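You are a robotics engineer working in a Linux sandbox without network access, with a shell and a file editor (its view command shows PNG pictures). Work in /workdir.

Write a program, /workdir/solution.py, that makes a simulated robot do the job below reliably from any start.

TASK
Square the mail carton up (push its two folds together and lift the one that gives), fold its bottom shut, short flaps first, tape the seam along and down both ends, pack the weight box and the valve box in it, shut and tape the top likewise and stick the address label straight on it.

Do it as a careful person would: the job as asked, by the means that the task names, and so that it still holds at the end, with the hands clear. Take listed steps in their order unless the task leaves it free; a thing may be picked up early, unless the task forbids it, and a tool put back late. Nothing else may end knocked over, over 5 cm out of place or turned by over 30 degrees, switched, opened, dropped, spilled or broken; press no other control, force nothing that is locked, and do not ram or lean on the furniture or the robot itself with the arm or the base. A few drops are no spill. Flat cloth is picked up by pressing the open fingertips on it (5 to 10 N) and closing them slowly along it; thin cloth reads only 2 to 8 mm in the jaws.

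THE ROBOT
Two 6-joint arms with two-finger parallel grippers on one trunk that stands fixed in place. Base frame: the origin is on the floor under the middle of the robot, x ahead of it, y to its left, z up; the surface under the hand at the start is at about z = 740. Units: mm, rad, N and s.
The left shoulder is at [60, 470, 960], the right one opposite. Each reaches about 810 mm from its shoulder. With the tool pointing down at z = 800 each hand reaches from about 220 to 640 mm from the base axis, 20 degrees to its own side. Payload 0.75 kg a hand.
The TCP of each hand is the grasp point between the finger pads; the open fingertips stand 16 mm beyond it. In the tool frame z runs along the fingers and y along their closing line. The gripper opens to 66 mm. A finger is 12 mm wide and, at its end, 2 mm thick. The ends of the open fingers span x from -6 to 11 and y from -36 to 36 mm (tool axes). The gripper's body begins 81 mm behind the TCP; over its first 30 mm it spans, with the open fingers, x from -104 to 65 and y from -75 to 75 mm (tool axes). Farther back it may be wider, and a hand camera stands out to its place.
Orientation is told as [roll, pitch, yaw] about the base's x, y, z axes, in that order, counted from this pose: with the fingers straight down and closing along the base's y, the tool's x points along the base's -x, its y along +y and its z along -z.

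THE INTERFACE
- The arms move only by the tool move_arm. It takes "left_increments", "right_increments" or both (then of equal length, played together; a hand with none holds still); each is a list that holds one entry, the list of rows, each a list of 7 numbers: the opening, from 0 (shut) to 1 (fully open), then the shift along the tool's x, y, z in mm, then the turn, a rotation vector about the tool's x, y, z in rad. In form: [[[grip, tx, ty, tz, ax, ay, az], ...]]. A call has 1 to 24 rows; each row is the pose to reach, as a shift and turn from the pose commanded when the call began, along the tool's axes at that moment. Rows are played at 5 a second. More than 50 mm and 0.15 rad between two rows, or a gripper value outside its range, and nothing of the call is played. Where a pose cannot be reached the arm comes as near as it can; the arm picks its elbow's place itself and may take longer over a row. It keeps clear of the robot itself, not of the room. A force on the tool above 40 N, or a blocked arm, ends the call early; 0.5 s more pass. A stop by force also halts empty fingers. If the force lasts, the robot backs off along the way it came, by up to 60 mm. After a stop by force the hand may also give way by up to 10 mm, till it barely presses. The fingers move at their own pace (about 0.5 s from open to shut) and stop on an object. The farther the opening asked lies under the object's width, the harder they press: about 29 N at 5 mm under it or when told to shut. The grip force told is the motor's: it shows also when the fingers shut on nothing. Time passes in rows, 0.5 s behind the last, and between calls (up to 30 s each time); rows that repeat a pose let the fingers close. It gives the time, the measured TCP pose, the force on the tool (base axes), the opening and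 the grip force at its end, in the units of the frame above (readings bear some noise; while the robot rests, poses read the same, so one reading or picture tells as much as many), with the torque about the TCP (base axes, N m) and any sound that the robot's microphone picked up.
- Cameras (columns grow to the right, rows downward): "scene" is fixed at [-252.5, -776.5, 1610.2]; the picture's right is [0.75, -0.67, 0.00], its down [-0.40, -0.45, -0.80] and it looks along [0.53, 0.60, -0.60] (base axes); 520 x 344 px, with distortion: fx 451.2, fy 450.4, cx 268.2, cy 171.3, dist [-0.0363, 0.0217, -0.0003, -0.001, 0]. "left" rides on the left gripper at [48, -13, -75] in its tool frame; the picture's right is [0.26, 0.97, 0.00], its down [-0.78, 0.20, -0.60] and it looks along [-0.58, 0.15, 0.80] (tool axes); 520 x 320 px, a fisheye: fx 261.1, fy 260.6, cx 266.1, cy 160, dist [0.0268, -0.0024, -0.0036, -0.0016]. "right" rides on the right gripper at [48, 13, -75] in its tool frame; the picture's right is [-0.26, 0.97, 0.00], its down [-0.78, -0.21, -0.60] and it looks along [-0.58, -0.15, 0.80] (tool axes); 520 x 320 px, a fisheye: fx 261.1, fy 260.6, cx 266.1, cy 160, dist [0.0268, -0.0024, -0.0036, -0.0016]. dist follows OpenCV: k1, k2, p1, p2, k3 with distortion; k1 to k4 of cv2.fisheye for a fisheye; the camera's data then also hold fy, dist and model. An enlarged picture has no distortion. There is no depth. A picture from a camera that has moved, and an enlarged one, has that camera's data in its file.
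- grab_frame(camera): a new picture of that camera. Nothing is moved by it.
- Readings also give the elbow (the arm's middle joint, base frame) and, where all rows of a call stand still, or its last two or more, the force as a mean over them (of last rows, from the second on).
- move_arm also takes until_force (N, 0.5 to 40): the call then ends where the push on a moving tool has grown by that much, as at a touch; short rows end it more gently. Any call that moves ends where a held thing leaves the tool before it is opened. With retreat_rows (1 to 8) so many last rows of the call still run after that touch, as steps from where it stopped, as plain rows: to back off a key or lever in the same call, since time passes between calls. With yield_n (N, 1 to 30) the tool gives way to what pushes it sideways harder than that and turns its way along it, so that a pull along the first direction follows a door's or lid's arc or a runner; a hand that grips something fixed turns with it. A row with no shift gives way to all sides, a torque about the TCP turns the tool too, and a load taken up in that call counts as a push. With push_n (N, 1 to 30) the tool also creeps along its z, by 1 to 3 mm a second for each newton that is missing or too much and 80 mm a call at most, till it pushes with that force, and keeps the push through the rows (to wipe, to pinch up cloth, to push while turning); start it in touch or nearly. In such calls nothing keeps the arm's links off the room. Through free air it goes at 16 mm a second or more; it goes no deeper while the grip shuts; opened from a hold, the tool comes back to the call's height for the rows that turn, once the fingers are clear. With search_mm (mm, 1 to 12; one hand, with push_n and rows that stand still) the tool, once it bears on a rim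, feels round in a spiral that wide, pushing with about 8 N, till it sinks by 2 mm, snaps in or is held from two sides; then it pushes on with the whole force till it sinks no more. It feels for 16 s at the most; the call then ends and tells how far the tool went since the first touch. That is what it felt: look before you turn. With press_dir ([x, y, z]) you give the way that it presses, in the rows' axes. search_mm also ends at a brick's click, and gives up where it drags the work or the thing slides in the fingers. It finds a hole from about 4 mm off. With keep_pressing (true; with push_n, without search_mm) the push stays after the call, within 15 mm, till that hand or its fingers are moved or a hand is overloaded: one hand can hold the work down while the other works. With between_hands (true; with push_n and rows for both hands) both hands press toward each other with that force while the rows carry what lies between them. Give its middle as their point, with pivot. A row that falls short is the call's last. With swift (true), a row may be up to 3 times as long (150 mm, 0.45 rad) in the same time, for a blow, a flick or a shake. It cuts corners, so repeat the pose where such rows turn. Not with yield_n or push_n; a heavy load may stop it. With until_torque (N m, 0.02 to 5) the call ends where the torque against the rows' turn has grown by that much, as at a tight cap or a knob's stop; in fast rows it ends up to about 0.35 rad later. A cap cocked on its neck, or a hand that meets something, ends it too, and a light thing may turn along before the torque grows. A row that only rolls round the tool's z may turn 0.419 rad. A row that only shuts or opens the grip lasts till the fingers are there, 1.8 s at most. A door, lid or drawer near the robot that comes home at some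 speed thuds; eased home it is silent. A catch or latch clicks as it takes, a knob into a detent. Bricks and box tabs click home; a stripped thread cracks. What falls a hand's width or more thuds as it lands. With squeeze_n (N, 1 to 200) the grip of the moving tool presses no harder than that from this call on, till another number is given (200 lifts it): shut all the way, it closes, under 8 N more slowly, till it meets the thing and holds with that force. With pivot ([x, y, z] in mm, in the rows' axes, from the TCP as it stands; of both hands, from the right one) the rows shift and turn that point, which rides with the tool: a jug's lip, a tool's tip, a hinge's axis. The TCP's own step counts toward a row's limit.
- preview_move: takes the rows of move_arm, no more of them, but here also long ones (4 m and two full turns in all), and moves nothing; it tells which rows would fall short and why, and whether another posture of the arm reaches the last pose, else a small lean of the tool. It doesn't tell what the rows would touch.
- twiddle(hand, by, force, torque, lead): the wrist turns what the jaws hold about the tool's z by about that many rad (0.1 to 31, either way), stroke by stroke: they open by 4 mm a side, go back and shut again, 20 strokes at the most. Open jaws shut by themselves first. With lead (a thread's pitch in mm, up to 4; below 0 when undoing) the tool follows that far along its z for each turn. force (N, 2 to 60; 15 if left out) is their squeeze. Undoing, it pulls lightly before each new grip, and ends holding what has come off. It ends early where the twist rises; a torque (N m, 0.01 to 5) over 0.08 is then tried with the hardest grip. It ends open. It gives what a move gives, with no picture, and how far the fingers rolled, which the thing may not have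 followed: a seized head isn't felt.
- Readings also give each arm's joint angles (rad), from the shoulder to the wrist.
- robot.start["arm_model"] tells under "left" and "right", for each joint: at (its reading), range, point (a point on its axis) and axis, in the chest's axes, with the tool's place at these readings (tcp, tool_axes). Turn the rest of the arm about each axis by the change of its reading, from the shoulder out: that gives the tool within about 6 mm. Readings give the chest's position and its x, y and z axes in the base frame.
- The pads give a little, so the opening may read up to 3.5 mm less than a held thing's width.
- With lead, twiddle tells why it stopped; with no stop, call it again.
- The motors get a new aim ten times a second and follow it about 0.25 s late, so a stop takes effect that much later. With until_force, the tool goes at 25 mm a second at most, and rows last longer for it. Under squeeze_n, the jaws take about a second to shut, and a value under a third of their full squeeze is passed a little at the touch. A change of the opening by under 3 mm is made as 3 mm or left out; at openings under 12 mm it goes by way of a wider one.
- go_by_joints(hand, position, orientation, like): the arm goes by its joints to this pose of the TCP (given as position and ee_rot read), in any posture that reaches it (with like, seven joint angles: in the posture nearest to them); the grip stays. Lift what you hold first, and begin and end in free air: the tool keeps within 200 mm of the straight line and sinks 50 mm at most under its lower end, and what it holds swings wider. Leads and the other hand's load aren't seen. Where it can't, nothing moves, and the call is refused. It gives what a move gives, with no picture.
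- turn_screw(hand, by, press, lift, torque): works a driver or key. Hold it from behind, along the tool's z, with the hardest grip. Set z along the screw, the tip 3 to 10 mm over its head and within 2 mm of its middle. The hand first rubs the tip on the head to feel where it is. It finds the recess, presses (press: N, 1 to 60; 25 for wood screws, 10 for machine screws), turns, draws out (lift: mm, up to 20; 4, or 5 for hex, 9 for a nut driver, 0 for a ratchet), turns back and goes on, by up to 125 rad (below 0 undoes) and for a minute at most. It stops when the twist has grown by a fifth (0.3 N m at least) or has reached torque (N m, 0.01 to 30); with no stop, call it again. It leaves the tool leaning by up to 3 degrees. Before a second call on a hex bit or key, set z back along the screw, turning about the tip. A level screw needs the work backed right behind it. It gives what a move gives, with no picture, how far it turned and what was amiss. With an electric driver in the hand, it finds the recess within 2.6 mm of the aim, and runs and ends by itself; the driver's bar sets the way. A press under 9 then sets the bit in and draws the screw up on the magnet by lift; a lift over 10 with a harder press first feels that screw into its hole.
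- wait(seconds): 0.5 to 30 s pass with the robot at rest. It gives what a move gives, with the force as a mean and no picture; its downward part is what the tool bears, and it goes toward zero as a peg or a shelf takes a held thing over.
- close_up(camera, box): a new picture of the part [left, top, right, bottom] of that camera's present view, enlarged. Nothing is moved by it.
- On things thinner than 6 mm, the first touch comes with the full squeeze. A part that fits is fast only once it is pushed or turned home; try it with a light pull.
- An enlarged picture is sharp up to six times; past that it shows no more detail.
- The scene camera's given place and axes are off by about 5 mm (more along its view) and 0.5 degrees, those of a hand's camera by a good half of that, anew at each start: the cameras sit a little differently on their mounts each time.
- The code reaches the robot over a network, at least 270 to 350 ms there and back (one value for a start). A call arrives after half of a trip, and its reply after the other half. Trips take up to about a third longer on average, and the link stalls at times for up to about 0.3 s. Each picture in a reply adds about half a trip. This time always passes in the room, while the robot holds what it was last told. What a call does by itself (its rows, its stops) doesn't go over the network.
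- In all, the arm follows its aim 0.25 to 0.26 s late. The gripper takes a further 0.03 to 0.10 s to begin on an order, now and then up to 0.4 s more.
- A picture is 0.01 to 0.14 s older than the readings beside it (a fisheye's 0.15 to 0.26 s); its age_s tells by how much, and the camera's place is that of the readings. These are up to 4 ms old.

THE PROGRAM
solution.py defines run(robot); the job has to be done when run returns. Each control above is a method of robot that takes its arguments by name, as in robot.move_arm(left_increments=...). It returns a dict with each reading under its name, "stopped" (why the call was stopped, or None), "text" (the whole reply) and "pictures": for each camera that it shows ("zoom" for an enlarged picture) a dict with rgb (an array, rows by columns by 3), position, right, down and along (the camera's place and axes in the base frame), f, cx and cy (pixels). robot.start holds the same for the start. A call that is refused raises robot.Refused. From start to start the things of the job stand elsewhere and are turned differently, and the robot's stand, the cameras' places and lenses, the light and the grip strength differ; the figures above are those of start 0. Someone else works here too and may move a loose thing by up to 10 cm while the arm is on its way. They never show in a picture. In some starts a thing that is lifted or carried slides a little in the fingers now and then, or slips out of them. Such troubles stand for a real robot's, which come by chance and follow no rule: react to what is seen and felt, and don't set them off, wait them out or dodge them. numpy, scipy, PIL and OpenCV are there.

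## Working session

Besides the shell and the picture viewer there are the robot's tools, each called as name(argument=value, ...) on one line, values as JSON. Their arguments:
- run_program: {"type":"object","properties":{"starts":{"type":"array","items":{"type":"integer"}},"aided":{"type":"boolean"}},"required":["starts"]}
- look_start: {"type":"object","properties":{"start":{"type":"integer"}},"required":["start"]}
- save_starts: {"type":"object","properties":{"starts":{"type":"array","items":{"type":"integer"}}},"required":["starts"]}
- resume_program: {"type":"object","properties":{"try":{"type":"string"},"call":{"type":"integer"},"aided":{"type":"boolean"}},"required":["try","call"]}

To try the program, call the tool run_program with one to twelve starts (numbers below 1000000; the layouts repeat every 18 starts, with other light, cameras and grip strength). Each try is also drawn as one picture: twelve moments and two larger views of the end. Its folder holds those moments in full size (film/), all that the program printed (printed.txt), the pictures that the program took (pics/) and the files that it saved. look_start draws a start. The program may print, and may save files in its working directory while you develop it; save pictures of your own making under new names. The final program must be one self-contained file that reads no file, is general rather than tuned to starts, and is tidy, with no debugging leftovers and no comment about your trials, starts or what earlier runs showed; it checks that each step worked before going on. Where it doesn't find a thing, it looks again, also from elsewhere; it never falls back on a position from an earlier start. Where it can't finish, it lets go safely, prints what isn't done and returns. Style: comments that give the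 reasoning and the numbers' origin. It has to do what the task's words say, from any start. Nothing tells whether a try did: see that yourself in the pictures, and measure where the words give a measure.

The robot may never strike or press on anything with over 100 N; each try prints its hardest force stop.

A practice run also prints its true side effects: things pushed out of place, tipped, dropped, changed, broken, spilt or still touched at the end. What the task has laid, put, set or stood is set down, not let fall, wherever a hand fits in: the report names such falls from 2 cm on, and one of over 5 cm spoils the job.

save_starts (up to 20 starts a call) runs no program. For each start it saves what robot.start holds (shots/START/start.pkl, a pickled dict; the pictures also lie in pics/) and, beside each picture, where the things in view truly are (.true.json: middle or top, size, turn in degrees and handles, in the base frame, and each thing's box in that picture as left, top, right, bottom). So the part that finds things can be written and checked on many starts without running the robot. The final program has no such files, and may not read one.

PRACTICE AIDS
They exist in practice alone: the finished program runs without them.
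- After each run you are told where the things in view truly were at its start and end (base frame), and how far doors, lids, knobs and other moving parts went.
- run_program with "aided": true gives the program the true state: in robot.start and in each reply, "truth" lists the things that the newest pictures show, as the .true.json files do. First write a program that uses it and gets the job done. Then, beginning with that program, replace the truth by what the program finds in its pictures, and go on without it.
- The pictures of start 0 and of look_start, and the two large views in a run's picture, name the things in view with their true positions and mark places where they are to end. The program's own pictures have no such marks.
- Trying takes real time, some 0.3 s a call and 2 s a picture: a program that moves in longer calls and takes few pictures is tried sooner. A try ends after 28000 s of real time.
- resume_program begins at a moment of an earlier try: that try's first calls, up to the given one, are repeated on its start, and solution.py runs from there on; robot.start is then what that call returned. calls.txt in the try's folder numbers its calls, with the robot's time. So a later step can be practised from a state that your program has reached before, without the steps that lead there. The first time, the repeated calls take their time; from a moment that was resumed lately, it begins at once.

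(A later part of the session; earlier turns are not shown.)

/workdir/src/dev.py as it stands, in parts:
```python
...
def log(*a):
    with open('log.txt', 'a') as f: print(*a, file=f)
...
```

run_program(starts=[36,37,38,39,40,42,45,49,52], aided=true)

```text
start 36: the program ran to its end; ended at 1419 s after 632 calls; force stops 0; side effects: none; picture: runs/083_start36/film.png
truly, at the start (base frame, mm): mail carton middle [361.0, -46.0, 742.0], turned -85.0 degrees; weight box middle [398.0, 185.0, 758.0], turned 102.0 degrees; mail carton inside top [316.0, -50.0, 828.0], turned -85.0 degrees; valve box middle [276.0, 158.0, 760.0], turned -118.0 degrees; address label middle [548.0, 103.0, 815.0], turned -57.0 degrees; mail carton back wall middle [374.0, -216.0, 752.0], turned to 178.0 degrees (shut 90.0, open 0.0); mail carton back bottom flap middle [280.0, -223.0, 752.0], turned to 0.0 degrees (shut 90.0, open 0.0); mail carton front bottom flap middle [267.0, -54.0, 742.0], turned to 0.0 degrees (shut 90.0, open 0.0); mail carton left wall middle [358.0, -11.0, 749.0], turned to 2.0 degrees (shut 90.0, open 0.0); mail carton left bottom flap middle [268.0, -19.0, 749.0], turned to 0.0 degrees (shut 90.0, open 0.0); mail carton back top flap middle [468.0, -208.0, 752.0], turned to 0.0 degrees (shut 90.0, open 0.0); mail carton front top flap middle [454.0, -39.0, 742.0], turned to 0.0 degrees (shut 90.0, open 0.0); mail carton left top flap middle [447.0, -4.0, 749.0], turned to 0.0 degrees (shut 90.0, open 0.0); label feeder middle [570.0, 117.0, 777.0], turned -57.0 degrees
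truly, at the end (base frame, mm): mail carton middle [499.0, -157.0, 792.0], turned -64.0 degrees; address label middle [387.0, -215.0, 845.0], turned -154.0 degrees; red tape gun middle [467.0, -500.0, 769.0], turned 24.0 degrees; mail carton right top flap middle [457.0, -270.0, 837.0], turned to 93.2 degrees (shut 90.0, open 0.0); mail carton right wall middle [477.0, -308.0, 792.0], turned to 88.1 degrees (shut 90.0, open 0.0); mail carton back top flap middle [385.0, -220.0, 843.0], turned to 90.3 degrees (shut 90.0, open 0.0); mail carton back wall middle [346.0, -240.0, 792.0], turned to 91.9 degrees (shut 90.0, open 0.0)
truly, parts that move: mail carton back wall turns from 90 (shut) to 0 (open) degrees: 178 at the start, 45.5 to 178 on the way, 91.9 at the end; mail carton back bottom flap turns from 90 (shut) to 0 (open) degrees: 0 at the start, -0.7 to 90.4 on the way, 90 at the end; mail carton front bottom flap turns from 90 (shut) to 0 (open) degrees: 0 at the start, 0 to 90.4 on the way, 90 at the end; mail carton left wall turns from 90 (shut) to 0 (open) degrees: 2 at the start, 2 to 134.5 on the way, 88.1 at the end; mail carton left bottom flap turns from 90 (shut) to 0 (open) degrees: 0 at the start, 0 to 147.2 on the way, 89.7 at the end; mail carton back top flap turns from 90 (shut) to 0 (open) degrees: 0 at the start, -44.4 to 90.4 on the way, 90.3 at the end; mail carton front top flap turns from 90 (shut) to 0 (open) degrees: 0 at the start, -45.4 to 90.3 on the way, 90.3 at the end; mail carton left top flap turns from 90 (shut) to 0 (open) degrees: 0 at the start, 0 to 146.5 on the way, 90.2 at the end
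Trouble: the weight box has moved.

start 37: the program ran to its end; ended at 1356 s after 605 calls; force stops 0; side effects: none; picture: runs/083_start37/film.png
truly, at the start (base frame, mm): mail carton middle [390.0, -115.0, 742.0], turned -90.0 degrees; weight box middle [392.0, 224.0, 758.0], turned 154.0 degrees; mail carton inside top [345.0, -115.0, 828.0], turned -90.0 degrees; valve box middle [342.0, 80.0, 760.0], turned 106.0 degrees; address label middle [515.0, 130.0, 815.0], turned -90.0 degrees; mail carton back wall middle [390.0, -285.0, 752.0], turned to 178.0 degrees (shut 90.0, open 0.0); mail carton left wall middle [390.0, -80.0, 749.0], turned to 2.0 degrees (shut 90.0, open 0.0); mail carton back bottom flap middle [296.0, -285.0, 752.0], turned to 0.0 degrees (shut 90.0, open 0.0); mail carton front bottom flap middle [296.0, -115.0, 742.0], turned to 0.0 degrees (shut 90.0, open 0.0); mail carton left bottom flap middle [300.0, -80.0, 749.0], turned to 0.0 degrees (shut 90.0, open 0.0); mail carton back top flap middle [484.0, -285.0, 752.0], turned to 0.0 degrees (shut 90.0, open 0.0); mail carton front top flap middle [484.0, -115.0, 742.0], turned to 0.0 degrees (shut 90.0, open 0.0); mail carton right wall middle [390.0, -320.0, 745.0], turned to 2.0 degrees (shut 90.0, open 0.0); mail carton left top flap middle [480.0, -80.0, 749.0], turned to 0.0 degrees (shut 90.0, open 0.0); mail carton right bottom flap middle [300.0, -320.0, 745.0], turned to -0.0 degrees (shut 90.0, open 0.0); mail carton right top flap middle [480.0, -320.0, 745.0], turned to -0.0 degrees (shut 90.0, open 0.0)
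truly, at the end (base frame, mm): mail carton middle [477.0, -168.0, 792.0], turned -64.0 degrees; address label middle [439.0, -186.0, 846.0], turned -155.0 degrees; red tape gun middle [371.0, -556.0, 769.0], turned 8.0 degrees; mail carton right top flap middle [433.0, -278.0, 837.0], turned to 93.1 degrees (shut 90.0, open 0.0); mail carton right wall middle [452.0, -317.0, 792.0], turned to 89.4 degrees (shut 90.0, open 0.0); mail carton back top flap middle [360.0, -226.0, 843.0], turned to 90.3 degrees (shut 90.0, open 0.0); mail carton back wall middle [321.0, -245.0, 792.0], turned to 90.6 degrees (shut 90.0, open 0.0); mail carton front top flap middle [438.0, -187.0, 843.0], turned to 90.4 degrees (shut 90.0, open 0.0)
truly, parts that move: mail carton back wall turns from 90 (shut) to 0 (open) degrees: 178 at the start, 46.8 to 178 on the way, 90.6 at the end; mail carton left wall turns from 90 (shut) to 0 (open) degrees: 2 at the start, 2 to 133.2 on the way, 89.4 at the end; mail carton back bottom flap turns from 90 (shut) to 0 (open) degrees: 0 at the start, 0 to 90.5 on the way, 90 at the end; mail carton front bottom flap turns from 90 (shut) to 0 (open) degrees: 0 at the start, 0 to 90.5 on the way, 90 at the end; mail carton left bottom flap turns from 90 (shut) to 0 (open) degrees: 0 at the start, 0 to 147.1 on the way, 89.7 at the end; mail carton back top flap turns from 90 (shut) to 0 (open) degrees: 0 at the start, -43.7 to 90.5 on the way, 90.3 at the end; mail carton front top flap turns from 90 (shut) to 0 (open) degrees: 0 at the start, -41.7 to 90.4 on the way, 90.4 at the end; mail carton right wall turns from 90 (shut) to 0 (open) degrees: 2 at the start, 2 to 133.2 on the way, 89.4 at the end

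start 38: the program ran to its end; ended at 1459 s after 632 calls; force stops 0; side effects: none; picture: runs/083_start38/film.png
truly, at the start (base frame, mm): mail carton middle [390.0, -115.0, 742.0], turned -90.0 degrees; weight box middle [400.0, 64.0, 758.0], turned 26.0 degrees; mail carton inside top [345.0, -115.0, 828.0], turned -90.0 degrees; valve box middle [287.0, 93.0, 760.0], turned -92.0 degrees; address label middle [515.0, 130.0, 815.0], turned -90.0 degrees; mail carton left wall middle [390.0, -80.0, 749.0], turned to 2.0 degrees (shut 90.0, open 0.0); mail carton back wall middle [390.0, -285.0, 752.0], turned to 178.0 degrees (shut 90.0, open 0.0); mail carton front bottom flap middle [296.0, -115.0, 742.0], turned to 0.0 degrees (shut 90.0, open 0.0); mail carton left bottom flap middle [300.0, -80.0, 749.0], turned to 0.0 degrees (shut 90.0, open 0.0); mail carton front top flap middle [484.0, -115.0, 742.0], turned to 0.0 degrees (shut 90.0, open 0.0); mail carton back bottom flap middle [296.0, -285.0, 752.0], turned to 0.0 degrees (shut 90.0, open 0.0); mail carton left top flap middle [480.0, -80.0, 749.0], turned to 0.0 degrees (shut 90.0, open 0.0); mail carton back top flap middle [484.0, -285.0, 752.0], turned to 0.0 degrees (shut 90.0, open 0.0); label feeder middle [541.0, 130.0, 777.0], turned -90.0 degrees; leaflet middle [779.0, -200.0, 873.0], turned -90.0 degrees; red tape gun middle [364.0, -556.0, 769.0], turned 10.0 degrees
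truly, at the end (base frame, mm): mail carton middle [485.0, -156.0, 792.0], turned -60.0 degrees; address label middle [371.0, -219.0, 845.0], turned -152.0 degrees; red tape gun middle [378.0, -555.0, 769.0], turned 9.0 degrees; mail carton right top flap middle [449.0, -266.0, 837.0], turned to 93.2 degrees (shut 90.0, open 0.0); mail carton right wall middle [469.0, -304.0, 792.0], turned to 91.2 degrees (shut 90.0, open 0.0); mail carton back top flap middle [370.0, -218.0, 843.0], turned to 90.3 degrees (shut 90.0, open 0.0); mail carton back wall middle [332.0, -239.0, 792.0], turned to 88.8 degrees (shut 90.0, open 0.0); label feeder middle [541.0, 130.0, 777.0], turned -90.0 degrees
truly, parts that move: mail carton left wall turns from 90 (shut) to 0 (open) degrees: 2 at the start, 2 to 133.5 on the way, 91.2 at the end; mail carton back wall turns from 90 (shut) to 0 (open) degrees: 178 at the start, 46.5 to 178 on the way, 88.8 at the end; mail carton front bottom flap turns from 90 (shut) to 0 (open) degrees: 0 at the start, 0 to 90.4 on the way, 90 at the end; mail carton left bottom flap turns from 90 (shut) to 0 (open) degrees: 0 at the start, 0 to 146.9 on the way, 89.7 at the end; mail carton front top flap turns from 90 (shut) to 0 (open) degrees: 0 at the start, -40 to 90.4 on the way, 90.3 at the end; mail carton back bottom flap turns from 90 (shut) to 0 (open) degrees: 0 at the start, 0 to 90.4 on the way, 90 at the end; mail carton left top flap turns from 90 (shut) to 0 (open) degrees: 0 at the start, 0 to 147 on the way, 91 at the end; mail carton back top flap turns from 90 (shut) to 0 (open) degrees: 0 at the start, -41.7 to 90.4 on the way, 90.3 at the end
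Trouble: the weight box has moved.

start 39: the program ran to its end; ended at 1378 s after 630 calls; force stops 0; side effects: none; picture: runs/083_start39/film.png
truly, at the start (base frame, mm): mail carton middle [390.0, -115.0, 742.0], turned -90.0 degrees; weight box middle [420.0, 183.0, 758.0], turned -107.0 degrees; mail carton inside top [345.0, -115.0, 828.0], turned -90.0 degrees; valve box middle [277.0, 147.0, 760.0], turned 64.0 degrees; address label middle [515.0, 130.0, 815.0], turned -90.0 degrees; mail carton left bottom flap middle [300.0, -80.0, 749.0], turned to 0.0 degrees (shut 90.0, open 0.0); mail carton left wall middle [390.0, -80.0, 749.0], turned to 2.0 degrees (shut 90.0, open 0.0); mail carton front bottom flap middle [296.0, -115.0, 742.0], turned to 0.0 degrees (shut 90.0, open 0.0); mail carton left top flap middle [480.0, -80.0, 749.0], turned to 0.0 degrees (shut 90.0, open 0.0); mail carton front top flap middle [484.0, -115.0, 742.0], turned to 0.0 degrees (shut 90.0, open 0.0); label feeder middle [541.0, 130.0, 777.0], turned -90.0 degrees; mail carton back bottom flap middle [296.0, -285.0, 752.0], turned to 0.0 degrees (shut 90.0, open 0.0); mail carton back wall middle [390.0, -285.0, 752.0], turned to 178.0 degrees (shut 90.0, open 0.0); mail carton right bottom flap middle [300.0, -320.0, 745.0], turned to -0.0 degrees (shut 90.0, open 0.0); mail carton right wall middle [390.0, -320.0, 745.0], turned to 2.0 degrees (shut 90.0, open 0.0); mail carton back top flap middle [484.0, -285.0, 752.0], turned to 0.0 degrees (shut 90.0, open 0.0)
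truly, at the end (base frame, mm): mail carton middle [478.0, -171.0, 792.0], turned -65.0 degrees; address label middle [440.0, -188.0, 845.0], turned -155.0 degrees; red tape gun middle [371.0, -557.0, 769.0], turned 10.0 degrees; mail carton right top flap middle [433.0, -279.0, 836.0], turned to 93.5 degrees (shut 90.0, open 0.0); mail carton right wall middle [451.0, -318.0, 792.0], turned to 89.6 degrees (shut 90.0, open 0.0); mail carton back top flap middle [361.0, -227.0, 843.0], turned to 90.4 degrees (shut 90.0, open 0.0); mail carton back wall middle [321.0, -245.0, 792.0], turned to 90.4 degrees (shut 90.0, open 0.0); mail carton front top flap middle [439.0, -189.0, 843.0], turned to 90.4 degrees (shut 90.0, open 0.0)
truly, parts that move: mail carton left bottom flap turns from 90 (shut) to 0 (open) degrees: 0 at the start, 0 to 147.5 on the way, 89.7 at the end; mail carton left wall turns from 90 (shut) to 0 (open) degrees: 2 at the start, 2 to 134.6 on the way, 89.6 at the end; mail carton front bottom flap turns from 90 (shut) to 0 (open) degrees: 0 at the start, 0 to 90.5 on the way, 90 at the end; mail carton left top flap turns from 90 (shut) to 0 (open) degrees: 0 at the start, 0 to 147.5 on the way, 92.7 at the end; mail carton front top flap turns from 90 (shut) to 0 (open) degrees: 0 at the start, -41.7 to 90.5 on the way, 90.4 at the end; mail carton back bottom flap turns from 90 (shut) to 0 (open) degrees: 0 at the start, 0 to 90.5 on the way, 90 at the end; mail carton back wall turns from 90 (shut) to 0 (open) degrees: 178 at the start, 45.4 to 178 on the way, 90.4 at the end; mail carton right bottom flap turns from 90 (shut) to 0 (open) degrees: -0 at the start, -0 to 153.2 on the way, 89.7 at the end
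Trouble: the valve box has moved.

start 40: the program ran to its end; ended at 2484 s after 1115 calls; force stops 3, the hardest at 40 N; side effects: none; picture: runs/083_start40/film.png
truly, at the start (base frame, mm): mail carton middle [490.0, -65.0, 742.0], turned -90.0 degrees; weight box middle [406.0, 116.0, 758.0], turned 19.0 degrees; mail carton inside top [445.0, -65.0, 828.0], turned -90.0 degrees; valve box middle [373.0, 236.0, 760.0], turned -99.0 degrees; address label middle [615.0, 180.0, 815.0], turned -90.0 degrees; mail carton back bottom flap middle [396.0, -235.0, 752.0], turned to 0.0 degrees (shut 90.0, open 0.0); mail carton front bottom flap middle [396.0, -65.0, 742.0], turned to 0.0 degrees (shut 90.0, open 0.0); mail carton left bottom flap middle [400.0, -30.0, 749.0], turned to 0.0 degrees (shut 90.0, open 0.0); mail carton back wall middle [490.0, -235.0, 752.0], turned to 178.0 degrees (shut 90.0, open 0.0); mail carton left wall middle [490.0, -30.0, 749.0], turned to 2.0 degrees (shut 90.0, open 0.0); mail carton back top flap middle [584.0, -235.0, 752.0], turned to 0.0 degrees (shut 90.0, open 0.0); mail carton front top flap middle [584.0, -65.0, 742.0], turned to 0.0 degrees (shut 90.0, open 0.0); mail carton left top flap middle [580.0, -30.0, 749.0], turned to 0.0 degrees (shut 90.0, open 0.0); label feeder middle [641.0, 180.0, 777.0], turned -90.0 degrees
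truly, at the end (base frame, mm): mail carton middle [497.0, -141.0, 792.0], turned -60.0 degrees; address label middle [615.0, 180.0, 815.0], turned -90.0 degrees; red tape gun middle [480.0, -508.0, 769.0], turned 8.0 degrees; mail carton right top flap middle [461.0, -255.0, 837.0], turned to 92.6 degrees (shut 90.0, open 0.0); mail carton right wall middle [483.0, -292.0, 792.0], turned to 88.4 degrees (shut 90.0, open 0.0); mail carton back top flap middle [386.0, -209.0, 843.0], turned to 90.4 degrees (shut 90.0, open 0.0); mail carton back wall middle [348.0, -231.0, 792.0], turned to 91.6 degrees (shut 90.0, open 0.0)
truly, parts that move: mail carton back bottom flap turns from 90 (shut) to 0 (open) degrees: 0 at the start, 0 to 90.4 on the way, 90 at the end; mail carton front bottom flap turns from 90 (shut) to 0 (open) degrees: 0 at the start, 0 to 90.4 on the way, 90 at the end; mail carton left bottom flap turns from 90 (shut) to 0 (open) degrees: 0 at the start, 0 to 147.3 on the way, 89.7 at the end; mail carton back wall turns from 90 (shut) to 0 (open) degrees: 178 at the start, 47.7 to 178 on the way, 91.6 at the end; mail carton left wall turns from 90 (shut) to 0 (open) degrees: 2 at the start, 2 to 132.3 on the way, 88.4 at the end; mail carton back top flap turns from 90 (shut) to 0 (open) degrees: 0 at the start, -45.4 to 90.4 on the way, 90.4 at the end; mail carton front top flap turns from 90 (shut) to 0 (open) degrees: 0 at the start, -42.9 to 90.4 on the way, 90.3 at the end; mail carton left top flap turns from 90 (shut) to 0 (open) degrees: 0 at the start, 0 to 147 on the way, 91.4 at the end
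Trouble: the tape did not take all along.
Trouble: an arm was stopped on its way.
Trouble: an arm was stopped on its way.
Trouble: an arm was stopped on its way.
Trouble: the tape did not take all along.
Trouble: an arm was stopped on its way.
Trouble: the tape did not take all along.
Trouble: the tape did not take all along.
Trouble: a place is out of reach.

start 42: the program ran to its end; ended at 1406 s after 608 calls; force stops 0; side effects: none; picture: runs/083_start42/film.png
truly, at the start (base frame, mm): mail carton middle [390.0, -215.0, 742.0], turned -90.0 degrees; weight box middle [355.0, 58.0, 758.0], turned 87.0 degrees; mail carton inside top [345.0, -215.0, 828.0], turned -90.0 degrees; valve box middle [280.0, 20.0, 760.0], turned -86.0 degrees; address label middle [515.0, 30.0, 815.0], turned -90.0 degrees; mail carton back wall middle [390.0, -385.0, 752.0], turned to 178.0 degrees (shut 90.0, open 0.0); mail carton back bottom flap middle [296.0, -385.0, 752.0], turned to 0.0 degrees (shut 90.0, open 0.0); mail carton right wall middle [390.0, -420.0, 745.0], turned to 2.0 degrees (shut 90.0, open 0.0); mail carton right bottom flap middle [300.0, -420.0, 745.0], turned to -0.0 degrees (shut 90.0, open 0.0); mail carton back top flap middle [484.0, -385.0, 752.0], turned to 0.0 degrees (shut 90.0, open 0.0); mail carton right top flap middle [480.0, -420.0, 745.0], turned to -0.0 degrees (shut 90.0, open 0.0); mail carton front bottom flap middle [296.0, -215.0, 742.0], turned to 0.0 degrees (shut 90.0, open 0.0); mail carton left wall middle [390.0, -180.0, 749.0], turned to 2.0 degrees (shut 90.0, open 0.0); mail carton left bottom flap middle [300.0, -180.0, 749.0], turned to 0.0 degrees (shut 90.0, open 0.0); mail carton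 front top flap middle [484.0, -215.0, 742.0], turned to 0.0 degrees (shut 90.0, open 0.0); mail carton left top flap middle [480.0, -180.0, 749.0], turned to 0.0 degrees (shut 90.0, open 0.0)
truly, at the end (base frame, mm): mail carton middle [491.0, -159.0, 792.0], turned -62.0 degrees; address label middle [374.0, -218.0, 845.0], turned -153.0 degrees; red tape gun middle [371.0, -655.0, 769.0], turned 9.0 degrees; mail carton right top flap middle [451.0, -270.0, 837.0], turned to 93.3 degrees (shut 90.0, open 0.0); mail carton right wall middle [471.0, -308.0, 792.0], turned to 89.3 degrees (shut 90.0, open 0.0); mail carton back top flap middle [376.0, -221.0, 843.0], turned to 90.4 degrees (shut 90.0, open 0.0); mail carton back wall middle [338.0, -241.0, 792.0], turned to 90.7 degrees (shut 90.0, open 0.0); mail carton front top flap middle [453.0, -179.0, 843.0], turned to 90.4 degrees (shut 90.0, open 0.0)
truly, parts that move: mail carton back wall turns from 90 (shut) to 0 (open) degrees: 178 at the start, 45 to 178 on the way, 90.7 at the end; mail carton back bottom flap turns from 90 (shut) to 0 (open) degrees: 0 at the start, -1.4 to 90.5 on the way, 90 at the end; mail carton right wall turns from 90 (shut) to 0 (open) degrees: 2 at the start, 2 to 135 on the way, 89.3 at the end; mail carton right bottom flap turns from 90 (shut) to 0 (open) degrees: -0 at the start, -0.1 to 153 on the way, 89.7 at the end; mail carton back top flap turns from 90 (shut) to 0 (open) degrees: 0 at the start, -43.2 to 90.5 on the way, 90.4 at the end; mail carton right top flap turns from 90 (shut) to 0 (open) degrees: -0 at the start, -0 to 153 on the way, 93.3 at the end; mail carton front bottom flap turns from 90 (shut) to 0 (open) degrees: 0 at the start, -1.3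 to 90.4 on the way, 90 at the end; mail carton left wall turns from 90 (shut) to 0 (open) degrees: 2 at the start, 2 to 135 on the way, 89.3 at the end

start 45: the program ran to its end; ended at 668 s after 289 calls; force stops 0; side effects: none; picture: runs/083_start45/film.png
truly, at the start (base frame, mm): mail carton middle [372.0, -240.0, 742.0], turned -91.0 degrees; weight box middle [263.0, 119.0, 758.0], turned -79.0 degrees; mail carton inside top [327.0, -240.0, 828.0], turned -91.0 degrees; valve box middle [293.0, -25.0, 760.0], turned 91.0 degrees; address label middle [487.0, 9.0, 815.0], turned -58.0 degrees; mail carton back wall middle [370.0, -410.0, 752.0], turned to 178.0 degrees (shut 90.0, open 0.0); mail carton back top flap middle [464.0, -411.0, 752.0], turned to 0.0 degrees (shut 90.0, open 0.0); mail carton back bottom flap middle [276.0, -409.0, 752.0], turned to 0.0 degrees (shut 90.0, open 0.0); mail carton left wall middle [372.0, -205.0, 749.0], turned to 2.0 degrees (shut 90.0, open 0.0); mail carton front top flap middle [466.0, -241.0, 742.0], turned to 0.0 degrees (shut 90.0, open 0.0); mail carton front bottom flap middle [278.0, -239.0, 742.0], turned to 0.0 degrees (shut 90.0, open 0.0); mail carton left top flap middle [462.0, -206.0, 749.0], turned to 0.0 degrees (shut 90.0, open 0.0); mail carton left bottom flap middle [282.0, -204.0, 749.0], turned to 0.0 degrees (shut 90.0, open 0.0); label feeder middle [509.0, 23.0, 777.0], turned -58.0 degrees; leaflet middle [726.0, -311.0, 873.0], turned -107.0 degrees; red tape gun middle [463.0, -683.0, 769.0], turned 19.0 degrees
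truly, at the end (base frame, mm): mail carton middle [322.0, -206.0, 861.0], turned -58.0 degrees; weight box middle [359.0, 357.0, 758.0], turned 0.0 degrees; valve box middle [359.0, 223.0, 760.0], turned -180.0 degrees; address label middle [487.0, 9.0, 815.0], turned -58.0 degrees; mail carton right bottom flap middle [423.0, -305.0, 980.0], turned to -0.1 degrees (shut 90.0, open 0.0); red tape gun middle [466.0, -683.0, 769.0], turned 18.0 degrees; mail carton right wall middle [459.0, -282.0, 901.0], turned to 79.3 degrees (shut 90.0, open 0.0); mail carton front bottom flap middle [285.0, -229.0, 944.0], turned to 0.0 degrees (shut 90.0, open 0.0); mail carton back bottom flap middle [430.0, -175.0, 1023.0], turned to 0.5 degrees (shut 90.0, open 0.0); mail carton right top flap middle [494.0, -260.0, 821.0], turned to 0.0 degrees (shut 90.0, open 0.0); mail carton back wall middle [467.0, -152.0, 941.0], turned to 100.7 degrees (shut 90.0, open 0.0)
truly, parts that move: mail carton back wall turns from 90 (shut) to 0 (open) degrees: 178 at the start, 45.9 to 178 on the way, 100.7 at the end; mail carton back top flap turns from 90 (shut) to 0 (open) degrees: 0 at the start, -0.1 to 0 on the way, -0.1 at the end; mail carton back bottom flap turns from 90 (shut) to 0 (open) degrees: 0 at the start, 0 to 0.5 on the way, 0.5 at the end; mail carton left wall turns from 90 (shut) to 0 (open) degrees: 2 at the start, 2 to 134.1 on the way, 79.3 at the end; mail carton front top flap turns from 90 (shut) to 0 (open) degrees: 0 at the start, 0 to 1 on the way, 0.7 at the end; mail carton front bottom flap turns from 90 (shut) to 0 (open) degrees: 0 at the start, 0 to 0 on the way, 0 at the end; mail carton left top flap turns from 90 (shut) to 0 (open) degrees: 0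 at the start, 0 to 10.1 on the way, 0.2 at the end; mail carton left bottom flap turns from 90 (shut) to 0 (open) degrees: 0 at the start, 0 to 0.4 on the way, 0.3 at the end
Trouble: the carton did not slide along.
Trouble: the carton has moved.
Trouble: the carton is not to be seen.
Trouble: the carton has moved.
Trouble: the carton is not to be seen.
Trouble: the carton is not to be seen.

start 49: the program ran to its end; ended at 788 s after 305 calls; force stops 2, the hardest at 41 N; side effects: none; picture: runs/083_start49/film.png
truly, at the start (base frame, mm): mail carton middle [414.0, 18.0, 742.0], turned -109.0 degrees; weight box middle [336.0, 238.0, 758.0], turned -97.0 degrees; mail carton inside top [372.0, 32.0, 828.0], turned -109.0 degrees; valve box middle [222.0, 144.0, 760.0], turned -97.0 degrees; address label middle [439.0, 237.0, 815.0], turned -67.0 degrees; mail carton back wall middle [360.0, -143.0, 752.0], turned to 178.0 degrees (shut 90.0, open 0.0); mail carton back bottom flap middle [271.0, -113.0, 752.0], turned to 0.0 degrees (shut 90.0, open 0.0); mail carton front bottom flap middle [325.0, 48.0, 742.0], turned to 0.0 degrees (shut 90.0, open 0.0); mail carton back top flap middle [449.0, -173.0, 752.0], turned to 0.0 degrees (shut 90.0, open 0.0); mail carton left wall middle [425.0, 52.0, 749.0], turned to 2.0 degrees (shut 90.0, open 0.0); mail carton left bottom flap middle [340.0, 80.0, 749.0], turned to 0.0 degrees (shut 90.0, open 0.0); mail carton front top flap middle [503.0, -12.0, 742.0], turned to 0.0 degrees (shut 90.0, open 0.0); mail carton left top flap middle [510.0, 23.0, 749.0], turned to 0.0 degrees (shut 90.0, open 0.0); label feeder middle [463.0, 247.0, 777.0], turned -67.0 degrees; red tape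 gun middle [337.0, -403.0, 769.0], turned 17.0 degrees; leaflet middle [750.0, -130.0, 873.0], turned -91.0 degrees
truly, at the end (base frame, mm): mail carton middle [318.0, -226.0, 876.0], turned -66.0 degrees; weight box middle [374.0, 546.0, 758.0], turned -180.0 degrees; mail carton inside top [397.0, -191.0, 921.0], turned -66.0 degrees; valve box middle [309.0, 364.0, 760.0], turned -180.0 degrees; address label middle [439.0, 237.0, 815.0], turned -68.0 degrees; mail carton left bottom flap middle [365.0, -118.0, 920.0], turned to 94.3 degrees (shut 90.0, open 0.0); mail carton left wall middle [348.0, -79.0, 876.0], turned to 90.4 degrees (shut 90.0, open 0.0); mail carton front bottom flap middle [357.0, -208.0, 927.0], turned to 90.5 degrees (shut 90.0, open 0.0); mail carton right bottom flap middle [428.0, -263.0, 920.0], turned to 94.3 degrees (shut 90.0, open 0.0); mail carton right wall middle [446.0, -302.0, 876.0], turned to 90.4 degrees (shut 90.0, open 0.0); mail carton back bottom flap middle [437.0, -172.0, 927.0], turned to 90.5 degrees (shut 90.0, open 0.0); mail carton left top flap middle [348.0, -79.0, 787.0], turned to -0.0 degrees (shut 90.0, open 0.0); mail carton front top flap middle [319.0, -225.0, 783.0], turned to 1.5 degrees (shut 90.0, open 0.0); mail carton back wall middle [476.0, -155.0, 876.0], turned to 89.6 degrees (shut 90.0, open 0.0); mail carton right top flap middle [446.0, -302.0, 787.0], turned to 0.0 degrees (shut 90.0, open 0.0); red tape gun middle [282.0, -676.0, 767.0], turned 153.0 degrees
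truly, parts that move: mail carton back wall turns from 90 (shut) to 0 (open) degrees: 178 at the start, 45.4 to 178 on the way, 89.6 at the end; mail carton back bottom flap turns from 90 (shut) to 0 (open) degrees: 0 at the start, -1.5 to 90.5 on the way, 90.5 at the end; mail carton front bottom flap turns from 90 (shut) to 0 (open) degrees: 0 at the start, -1.4 to 90.6 on the way, 90.5 at the end; mail carton back top flap turns from 90 (shut) to 0 (open) degrees: 0 at the start, -2.4 to 0.7 on the way, -0.7 at the end; mail carton left wall turns from 90 (shut) to 0 (open) degrees: 2 at the start, 2 to 134.6 on the way, 90.4 at the end; mail carton left bottom flap turns from 90 (shut) to 0 (open) degrees: 0 at the start, 0 to 147.4 on the way, 94.3 at the end; mail carton front top flap turns from 90 (shut) to 0 (open) degrees: 0 at the start, -0.4 to 4 on the way, 1.5 at the end; mail carton left top flap turns from 90 (shut) to 0 (open) degrees: 0 at the start, 0 to 0 on the way, -0 at the end
Trouble: an arm was stopped on its way.

start 52: the program ran to its end; ended at 1453 s after 660 calls; force stops 0; side effects: none; picture: runs/083_start52/film.png
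truly, at the start (base frame, mm): mail carton middle [447.0, -146.0, 742.0], turned -59.0 degrees; weight box middle [490.0, 116.0, 758.0], turned 75.0 degrees; mail carton inside top [409.0, -169.0, 828.0], turned -59.0 degrees; valve box middle [373.0, 102.0, 760.0], turned -76.0 degrees; address label middle [654.0, 144.0, 815.0], turned -92.0 degrees; mail carton left bottom flap middle [352.0, -162.0, 749.0], turned to 0.0 degrees (shut 90.0, open 0.0); mail carton left wall middle [429.0, -116.0, 749.0], turned to 2.0 degrees (shut 90.0, open 0.0); mail carton front bottom flap middle [367.0, -194.0, 742.0], turned to 0.0 degrees (shut 90.0, open 0.0); mail carton left top flap middle [506.0, -70.0, 749.0], turned to 0.0 degrees (shut 90.0, open 0.0); mail carton front top flap middle [528.0, -98.0, 742.0], turned to 0.0 degrees (shut 90.0, open 0.0); mail carton back bottom flap middle [454.0, -340.0, 752.0], turned to 0.0 degrees (shut 90.0, open 0.0); mail carton back wall middle [535.0, -292.0, 752.0], turned to 178.0 degrees (shut 90.0, open 0.0); mail carton right bottom flap middle [476.0, -368.0, 745.0], turned to -0.0 degrees (shut 90.0, open 0.0); mail carton back top flap middle [615.0, -243.0, 752.0], turned to 0.0 degrees (shut 90.0, open 0.0); label feeder middle [680.0, 143.0, 777.0], turned -92.0 degrees
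truly, at the end (base frame, mm): mail carton middle [496.0, -157.0, 792.0], turned -63.0 degrees; address label middle [380.0, -215.0, 845.0], turned -154.0 degrees; mail carton right top flap middle [454.0, -268.0, 837.0], turned to 92.9 degrees (shut 90.0, open 0.0); red tape gun middle [570.0, -549.0, 769.0], turned -18.0 degrees; mail carton right wall middle [474.0, -306.0, 792.0], turned to 89.2 degrees (shut 90.0, open 0.0); mail carton back top flap middle [381.0, -218.0, 843.0], turned to 90.3 degrees (shut 90.0, open 0.0); mail carton back wall middle [342.0, -237.0, 792.0], turned to 90.8 degrees (shut 90.0, open 0.0)
truly, parts that move: mail carton left bottom flap turns from 90 (shut) to 0 (open) degrees: 0 at the start, 0 to 147.1 on the way, 89.7 at the end; mail carton left wall turns from 90 (shut) to 0 (open) degrees: 2 at the start, 2 to 133.4 on the way, 89.2 at the end; mail carton front bottom flap turns from 90 (shut) to 0 (open) degrees: 0 at the start, 0 to 90.5 on the way, 90 at the end; mail carton left top flap turns from 90 (shut) to 0 (open) degrees: 0 at the start, 0 to 147.1 on the way, 91.2 at the end; mail carton front top flap turns from 90 (shut) to 0 (open) degrees: 0 at the start, -41.4 to 90.4 on the way, 90.3 at the end; mail carton back bottom flap turns from 90 (shut) to 0 (open) degrees: 0 at the start, 0 to 90.4 on the way, 90 at the end; mail carton back wall turns from 90 (shut) to 0 (open) degrees: 178 at the start, 46.6 to 178 on the way, 90.8 at the end; mail carton right bottom flap turns from 90 (shut) to 0 (open) degrees: -0 at the start, -0 to 152.6 on the way, 89.7 at the end
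Trouble: an arm was stopped on its way.
```

```bash
cd /workdir; cat > tools/l2.sh <<'E'
#!/bin/bash
# l2.sh RUN START CALL1 CALL2 [cols]: compact log window
awk -v a=$3 -v b=$4 '/^[0-9]+ /{n=$1} n>=a && n<=b' /workdir/runs/$1_start$2/log.txt | grep -vE '^[0-9]+ [0-9]+ (grab|clos)' | sed -E 's/ g6[56]\.[0-9]//g; s/attempt:[0-9]+\///; s/\/follow:[0-9]+//; s/ (bb|bt|fb|ft|lb|lt|rb|rt)-?[01]\b//g; s/ FAR q[^|]*(STOPPED)/ \1/; s/ FAR q[^|]*//; s/stopped in row/row/' | cut -c1-${5:-170}
E
bash tools/l2.sh 083 45 1 400 | awk '/^===== 4/{on=1} on' | head -22; tail -12 runs/083_start49/log.txt | cut -c1-250;  grep -E "STOPPED" runs/083_start52/log.txt | cut -c1-200
```

```text
===== 4 stand it on end cpu 33
159 374 handle:196/close_in:44 l[372 -63 1017] e[0 1 -3] F[5 -11 -1] g58.6
160 376 go_b: handle:196/close_in:44
161 379 handle:196/close_in:44 l[345 -123 939] e[1 0 -4] F[-5 8 3] g58.6 | K[363 -285 829] y6 t0 lw91
162 385 handle:196/close_in:44 r[371 -433 1013] e[1 -2 0] F[-4 4 2] g59.0 | K[363 -285 829] y6 t0 lw91
163 386 handle:196/close_in:44 r[379 -453 944] e[-1 -1 1] F[2 0 2] g59.0
@ look carton [369 -287 6 92] err [5.6 0.4 0.1] n202 w0.00 s1.0 | K[363 -285 829] y6 t0 lw91
168 391 handle:196/close_in:47 l[345 -135 851] e[0 0 -2] F[-5 8 6] g58.6
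169 392 handle:196/close_in:47 l[346 -138 853] e[0 -3 1] F[-2 4 -3] g58.6
170 393 handle:196/close_in:47 l[345 -136 851] e[-1 -1 -1] F[6 -9 -8] g58.6
171 394 handle:196/close_in:47 l[345 -135 852] e[0 0 -1] F[6 -9 -8] g58.6
@ look carton [369 -287 6 92] err [5.7 -0.2 0.1] n141 w0.00 s1.2 | K[363 -285 829] y6 t0 lw91
175 396 handle:197 l[343 -133 853] e[-1 -1 1] F[7 -10 -8] g58.6 r[376 -438 852] e[-1 0 0] F[5 -4 -7] g59.0
176 398 handle:197 l[345 -146 856] e[-1 0 3] F[-2 16 -3] g58.6 r[376 -425 853] e[0 -1 0] F[5 -14 -4] g59.0 | K[362 -282 829] y6 t0 lw90
177 400 handle:201 l[344 -146 877] e[-1 1 -5] F[5 3 -10] g58.6 r[375 -424 882] e[-1 -1 0] F[7 -15 -6] g59.0 | K[362 -282 854] y6 t2 lw88
178 406 handle:201 l[361 -44 919] e[-1 -1 5] F[1 -2 -2] g58.3 r[482 -299 919] e[1 -4 5] F[-5 -11 7] g59.5 | K[396 -178 903] y32 t63 lt10 lw82
179 407 handle:201 l[363 -44 899] e[0 -2 15] F[-9 14 10] g57.6 r[484 -301 892] e[3 -6 8] F[-2 -13 9] g60.0 | K[397 -180 901] y32 t63 lt9 lw81
180 410 handle:206 l[350 -14 945] e[0 2 1] F[4 -7 -7] g58.6 r[493 -324 944] e[-1 -1 0] F[1 1 -4] g59.0 | K[394 -179 901] y32 t62 lw79
===== 5 fold the short bottom flaps cpu 35
181 414 fold_short:328/bring:210 l[328 8 1139] e[-1 2 0] F[-4 8 -2] | K[395 -179 901] y32 t62 lw79
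182 415 go_b: fold_short:328/bring:210 | K[394 -179 901] y32 t62 lw79
183 420 fold_short:328/bring:210 l[267 -17 1022] e[-3 0 -4] F[-5 11 -4]
301 783 seal:434/bring:210 l[246 -80 983] e[-2 0 -3] F[-5 14 -3] g66.0
302 787 seal:434/bring:210 r[316 -328 1039] e[1 -2 -2] F[-2 -2 1] g65.8
303 787 grab:left seal:434/bring:210 | K[397 -190 876] y24 t90 bb90 bt-1 fb90 ft2 lb94 lt-0 lw90 rb94 rt0
304 787 grab:right seal:434/bring:210
305 787 clos:scene seal:434/bring:210
@ look carton [395 -191 24 -1 90 94 91] err [-1.7 -0.3 -0.3] n520 w0.00 s0.3 | K[397 -190 876] y24 t90 bb90 bt-1 fb90 ft2 lb94 lt-0 lw90 rb94 rt0
===== FAILED     ~~~~~~~~~~~^^^^^^^^^^^^^^^^^^^^^^^^^^^^^^^^^^^^^^^^^^^^^^^^^^^^^^^
  File "solution.py", line 1733, in handle
    if room(self.things['tape gun'], -np.inf) < min(6, self.judge([path], None)):
            ~~~~~~~~~~~^^^^^^^^^^^^
KeyError: 'tape gun'

620 1366 take_gun:366/follow:31 r[574 -570 848] e[0 0 0] F[3 0 1] g0.0 STOPPED stopped in row 12 (right hand): the held thing left the tool; the commanded pose is now th
```

```bash
cd /workdir; grep -n "STOPPED" runs/083_start49/log.txt | cut -c1-60; bash tools/l2.sh 083 49 262 300 175
```

```text
331:294 760 lay_gun:380/follow:31 r[329 -511 782] e[0 0 0] F
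336:298 770 lay_gun:380/follow:31 r[316 -511 782] e[0 0 0] F
262 649 seal:440/take_gun:361 r[319 -510 770] e[2 1 -1] F[2 0 4] g21.9
263 654 take_gun:366 r[316 -507 917] e[-1 4 -4] F[7 -2 -4] g21.9
264 656 seal:440/take_gun:367 r[316 -507 918] e[-1 4 -3] F[7 -2 -5] g21.6
265 662 seal:441/tape:416 r[350 -527 1081] e[-13 0 -12] F[-4 3 -9] g21.6
266 667 seal:441/tape:416 r[553 -442 1149] e[-12 -10 -6] F[-10 0 -11] g21.6
267 669 seal:441/tape:416 r[563 -432 1081] e[-3 0 -5] F[12 -2 0] g21.6
268 670 seal:441/tape:417 r[564 -433 1082] e[-1 -1 -3] F[0 -1 -8] g21.6
269 671 seal:441/tape:417 r[565 -432 1085] e[0 0 -1] F[1 0 -8] g21.6
@ held [ 54.6 -49.3 -17.1  -0.3] n 178 w0.00 sig [0.2 0.4 0.2 0.3] est c [ 28.8 -17.1  40.1] h [-22.2   0.5 -31.7] true c [ 27.7 -18.7  40.5] h [-27.3  -1.  -36. ]
273 675 tape:424 r[568 -452 1020] e[1 1 1] F[-12 4 -6] g21.6
274 678 tape:426 r[546 -419 1030] e[0 0 0] F[14 -10 -3] g22.8 heard: rip
275 680 tape:426 r[545 -419 1065] e[-1 0 -4] F[3 -6 -10] g22.8 heard: rip
276 686 tape:426 r[539 -407 1089] e[0 0 1] F[-2 -1 4] g21.9 heard: rip
277 687 tape:426 r[540 -410 1084] e[-1 0 -1] F[0 1 8] g22.1
278 692 tape:426 r[482 -319 1119] e[-2 -2 -1] F[8 -1 8] g22.1 heard: rip, rip, rip
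279 696 tape:426 r[451 -269 1128] e[-2 -2 -1] F[5 1 5] g22.1 heard: rip
280 701 tape:427 l[441 -93 941] e[2 3 1] F[8 -7 24] g0.0
281 707 tape:428 r[392 -170 1133] e[-1 -2 3] F[-4 -7 1] g21.6 heard: rip, rip, rip
282 712 tape:428 r[334 -75 1116] e[0 -2 4] F[-2 -10 2] g21.9 heard: rip, rip
283 716 tape:428 r[294 -9 1094] e[0 -1 3] F[-1 -14 0] g22.1 heard: rip, rip
284 722 tape:428 r[262 39 1058] e[-4 0 3] F[-1 -19 -8] g21.6
285 724 tape:428 r[261 40 1045] e[-4 1 1] F[2 23 -1] g21.6
286 725 tape:428 r[272 29 1053] e[0 0 0] F[-2 24 -2] g22.3 heard: rip
287 728 tape:428 r[272 29 1015] e[1 0 2] F[-3 8 0] g22.3 heard: rip
288 733 tape:429 r[310 -39 1116] e[-4 2 4] F[0 4 -6] g22.3 heard: snap
289 736 tape:429 r[330 -75 1183] e[-4 -2 3] F[0 1 -8] g22.3
290 741 tape:430 l[429 -77 991] e[0 2 -9] F[10 -10 -2] g0.0 r[507 -360 1200] e[-4 0 3] F[-10 -1 -13] g22.1
291 747 seal:443/lay_gun:379 r[346 -505 1094] e[-1 -1 -2] F[6 -3 0] g21.6
292 752 seal:443/lay_gun:379 r[313 -511 933] e[1 0 -1] F[0 -1 1] g21.6
293 754 seal:443/lay_gun:379 r[320 -512 921] e[1 0 0] F[0 -1 0] g21.6
294 760 lay_gun:380 r[329 -511 782] e[0 0 0] F[-2 2 3] g21.6 STOPPED row 22 (right hand): the force on the tool passed its limit at 41 N (the readin
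@ TROUBLE an arm was stopped on its way ['seal:443', 'lay_gun:380', 'follow:31', 'move:-1246', 'play:-1281', 'go_on:-1275']
295 760 recover:594/back_out:563 r[325 -512 791] e[-3 -1 -1] F[-1 0 -10] g21.6
296 762 recover:594/back_out:563 l[431 -71 993] e[1 0 -7] F[12 -12 -1] g0.0
297 764 put_back:569/lay_gun:379 r[314 -511 918] e[-3 0 -3] F[7 -3 -4] g21.6
298 770 lay_gun:380 r[316 -511 782] e[0 0 0] F[-2 0 8] g21.6 STOPPED row 22 (right hand): the force on the tool passed its limit at 40 N (the readin
299 774 recover:601/rest:39 l[333 424 1048] e[2 0 -1] F[8 -1 2]
300 779 recover:601/rest:39 r[327 -555 1046] e[1 2 -4] F[0 1 -9] g21.6
```

```bash
cd /workdir; grep -E "^=====|TROUBLE|STOPPED|@ held|tape lies" runs/083_start40/log.txt | sed -E 's/ FAR q[^|]*(STOPPED)/ \1/' | awk '/^===== 6/{on=1} on' | cut -c1-200; sed -n '/^def taping/,/^def /p' src/4_paths.py
```

```text
===== 6 shut and tape the bottom cpu 16
@ held [ 55.2 -49.2 -18.2  -3.2] n 163 w0.00 sig [0.4 0.5 0.1 0.4] est c [ 30.7 -18.2  38.6] h [-19.5  -0.6 -33.7] true c [ 32.3 -15.5  36. ] h [-22.7   2.2 -39.3]
@ tape lies False
@ TROUBLE the tape did not take all along ['seal:444', 'check:-1511']
@ held [ 56.  -48.3 -18.1  -1.9] n 141 w0.00 sig [0.3 0.4 0.2 0.3] est c [ 28.6 -18.1  39. ] h [-20.6  -0.5 -33.9] true c [ 30.5 -15.5  37.1] h [-23.1   1.4 -39.4]
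@ tape lies True
===== 7 turn it upright cpu 41
===== 8 spread the top flaps cpu 43
===== 9 pack the weight box cpu 46
505 1145 put_inside:158/follow:31 r[353 11 784] e[0 0 0] F[-6 -12 -3] g54.4 STOPPED stopped in row 5 (right hand): the force on the tool passed its limit at 40 N (the reading
@ TROUBLE an arm was stopped on its way ['pack:135', 'put_inside:158', 'follow:31', 'move:-1246', 'play:-1281', 'go_on:-1275']
534 1201 put_inside:158/follow:31 r[351 14 784] e[0 0 0] F[-8 -15 -3] g54.4 STOPPED stopped in row 5 (right hand): the force on the tool passed its limit at 40 N (the reading
@ TROUBLE an arm was stopped on its way ['pack:135', 'put_inside:158', 'follow:31', 'move:-1246', 'play:-1281', 'go_on:-1275']
565 1261 put_inside:158/follow:31 r[349 13 785] e[0 0 0] F[-6 -11 -3] g54.4 STOPPED stopped in row 5 (right hand): the force on the tool passed its limit at 40 N (the reading
@ TROUBLE an arm was stopped on its way ['pack:135', 'put_inside:158', 'follow:31', 'move:-1246', 'play:-1281', 'go_on:-1275']
===== 10 pack the valve box cpu 53
===== 11 fold the short top flaps cpu 56
===== 12 shut and tape the top cpu 57
@ held [ 54.8 -50.8 -17.2  -4.2] n 148 w0.00 sig [0.4 0.4 0.2 0.4] est c [ 32.7 -17.2  39.1] h [-18.    0.4 -32.8] true c [ 35.  -15.6  37.7] h [-20.9   1.4 -38. ]
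@ tape lies False
@ TROUBLE the tape did not take all along ['seal:444', 'check:-1511']
833 1808 take_gun:366/follow:31 r[436 -531 815] e[0 0 0] F[0 0 1] g0.0 STOPPED stopped in row 7 (right hand): the held thing left the tool; the commanded pose is now the
@ TROUBLE an arm was stopped on its way ['seal:440', 'take_gun:366', 'follow:31', 'move:-1246', 'play:-1281', 'go_on:-1275']
@ held [ 55.2 -58.5 -18.   -1.9] n 157 w0.00 sig [0.3 0.5 0.2 0.3] est c [ 35.  -18.   46.9] h [-15.3  -0.4 -25.3] true c [ 36.4 -16.8  44.8] h [-17.7   0.7 -31.2]
@ tape lies False
@ TROUBLE the tape did not take all along ['seal:444', 'check:-1511']
@ held [ 53.9 -56.4 -17.6  -5.6] n 157 w0.00 sig [0.4 0.4 0.2 0.3] est c [ 37.8 -17.6  42.3] h [-14.1  -0.  -28.8] true c [ 39.9 -15.9  40.3] h [-17.5   1.3 -34.4]
@ tape lies False
@ TROUBLE the tape did not take all along ['seal:444', 'check:-1511']
@ held [ 57.3 -51.3 -17.1   0.8] n 160 w0.00 sig [0.3 0.5 0.2 0.4] est c [ 27.  -17.1  43.6] h [-20.6   0.5 -30.4] true c [ 28.8 -16.2  42.5] h [-23.    2.  -35.6]
@ TROUBLE a place is out of reach ['seal:441', 'tape:428', 'follow:31', 'move:-1249', 'check:-1511']
===== FAILED
===== END
def taping(carton, held, force, tipped=0.9):
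    """Rolls tape up the near end wall, along the seam and down the far one, 60 mm on each wall.

    Tape takes only where the roller presses with over 4 N. The roller would catch on the edges,
    so it is lifted round them and pressed on only once it has landed. The gun leans as the arm's
    reach allows; on the far wall it must be `tipped` by 0.9 or more to keep its blade clear.
    Halfway, when the tape holds the flaps, the left hand makes way and pins the carton beside the seam.
    """
    origin, axes = gun_in_hand(held)
    wall, top = END + ROLLER_R, FACE + ROLLER_R

    def roller(y, z, lean, push_y=0, push_z=0):
        R = rx(-lean) @ np.array([[0, 0, -1], [0, -1, 0], [-1, 0, 0]])
        push = vec(0, push_y, push_z + 2)         # the gun's weight comes to 2 N at the roller
        give = 3 * (push @ R[:, 1]) * R[:, 1] + 0.3 * push       # mm a newton, of the jaws and of the card
        return carton.aim(vec(0, y, z) + give, R @ axes.T, 0, push, origin + axes @ ROLLER)

    def seam(*ys):
        return [roller(y, top, np.interp(y, (-112, -40, 114), (-0.5, 0, 0.75)), 0, -force - 2) for y in ys]

    def pin(up, force=0):
        return carton.aim(vec(70, 70 + up / 3, FACE + 2 + up), ry(0.7) @ side_on(1, 0.7), 0, -force * UP)

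    return {'show': {'right': [roller(-240, 15, 0)]},
            'near': {'right': [roller(-160, 3, -0.6)]},
            'touch': {'right': [roller(-wall, 3, -0.6), roller(-wall, 3, -0.6, force)]},
            'up': {'right': [roller(-wall, 42, -0.6, force)]},
            'corner': {'right': [roller(-wall - 3, 42, -0.6), roller(-wall, top + 8, -0.55), roller(-112, top + 8, -0.5),
                                 roller(-112, top, -0.5), *seam(-112)]},
            'start': {'right': seam(-94, -76, -58, -40)},
            'pin': {'left': [carton.aim(vec(0, 45, FACE + 30), side_on(1, 0.85), 1), pin(25), pin(0), pin(0, HOLD)]},
            'along': {'right': seam(-14, 12, 38, 64, 90, 115)},
            'over': {'right': [roller(115, top, 0.75), roller(124, top + 3, 0.8), roller(wall, top - 3, 0.85),
                               roller(wall + 4, 50, tipped), roller(wall + 4, 39, tipped)]},
            'press': {'right': [roller(wall, 39, tipped), roller(wall, 39, tipped, -force)]},
            'down': {'right': [roller(wall, -1, tipped, -force)]},
            'cut': {'right': [roller(wall, -1, 0.75, -5), roller(wall + 3, -1, 0.62, -5), roller(155, 0, 0.6),
                              roller(155, 40, 0.4), roller(150, 110, 0.2)]},
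            'off': {'left': [pin(0), pin(60)], 'right': [roller(100, 130, 0), roller(-150, 130, 0)]}}


def label_aim(edge, point, pitch, skew, grip):
```

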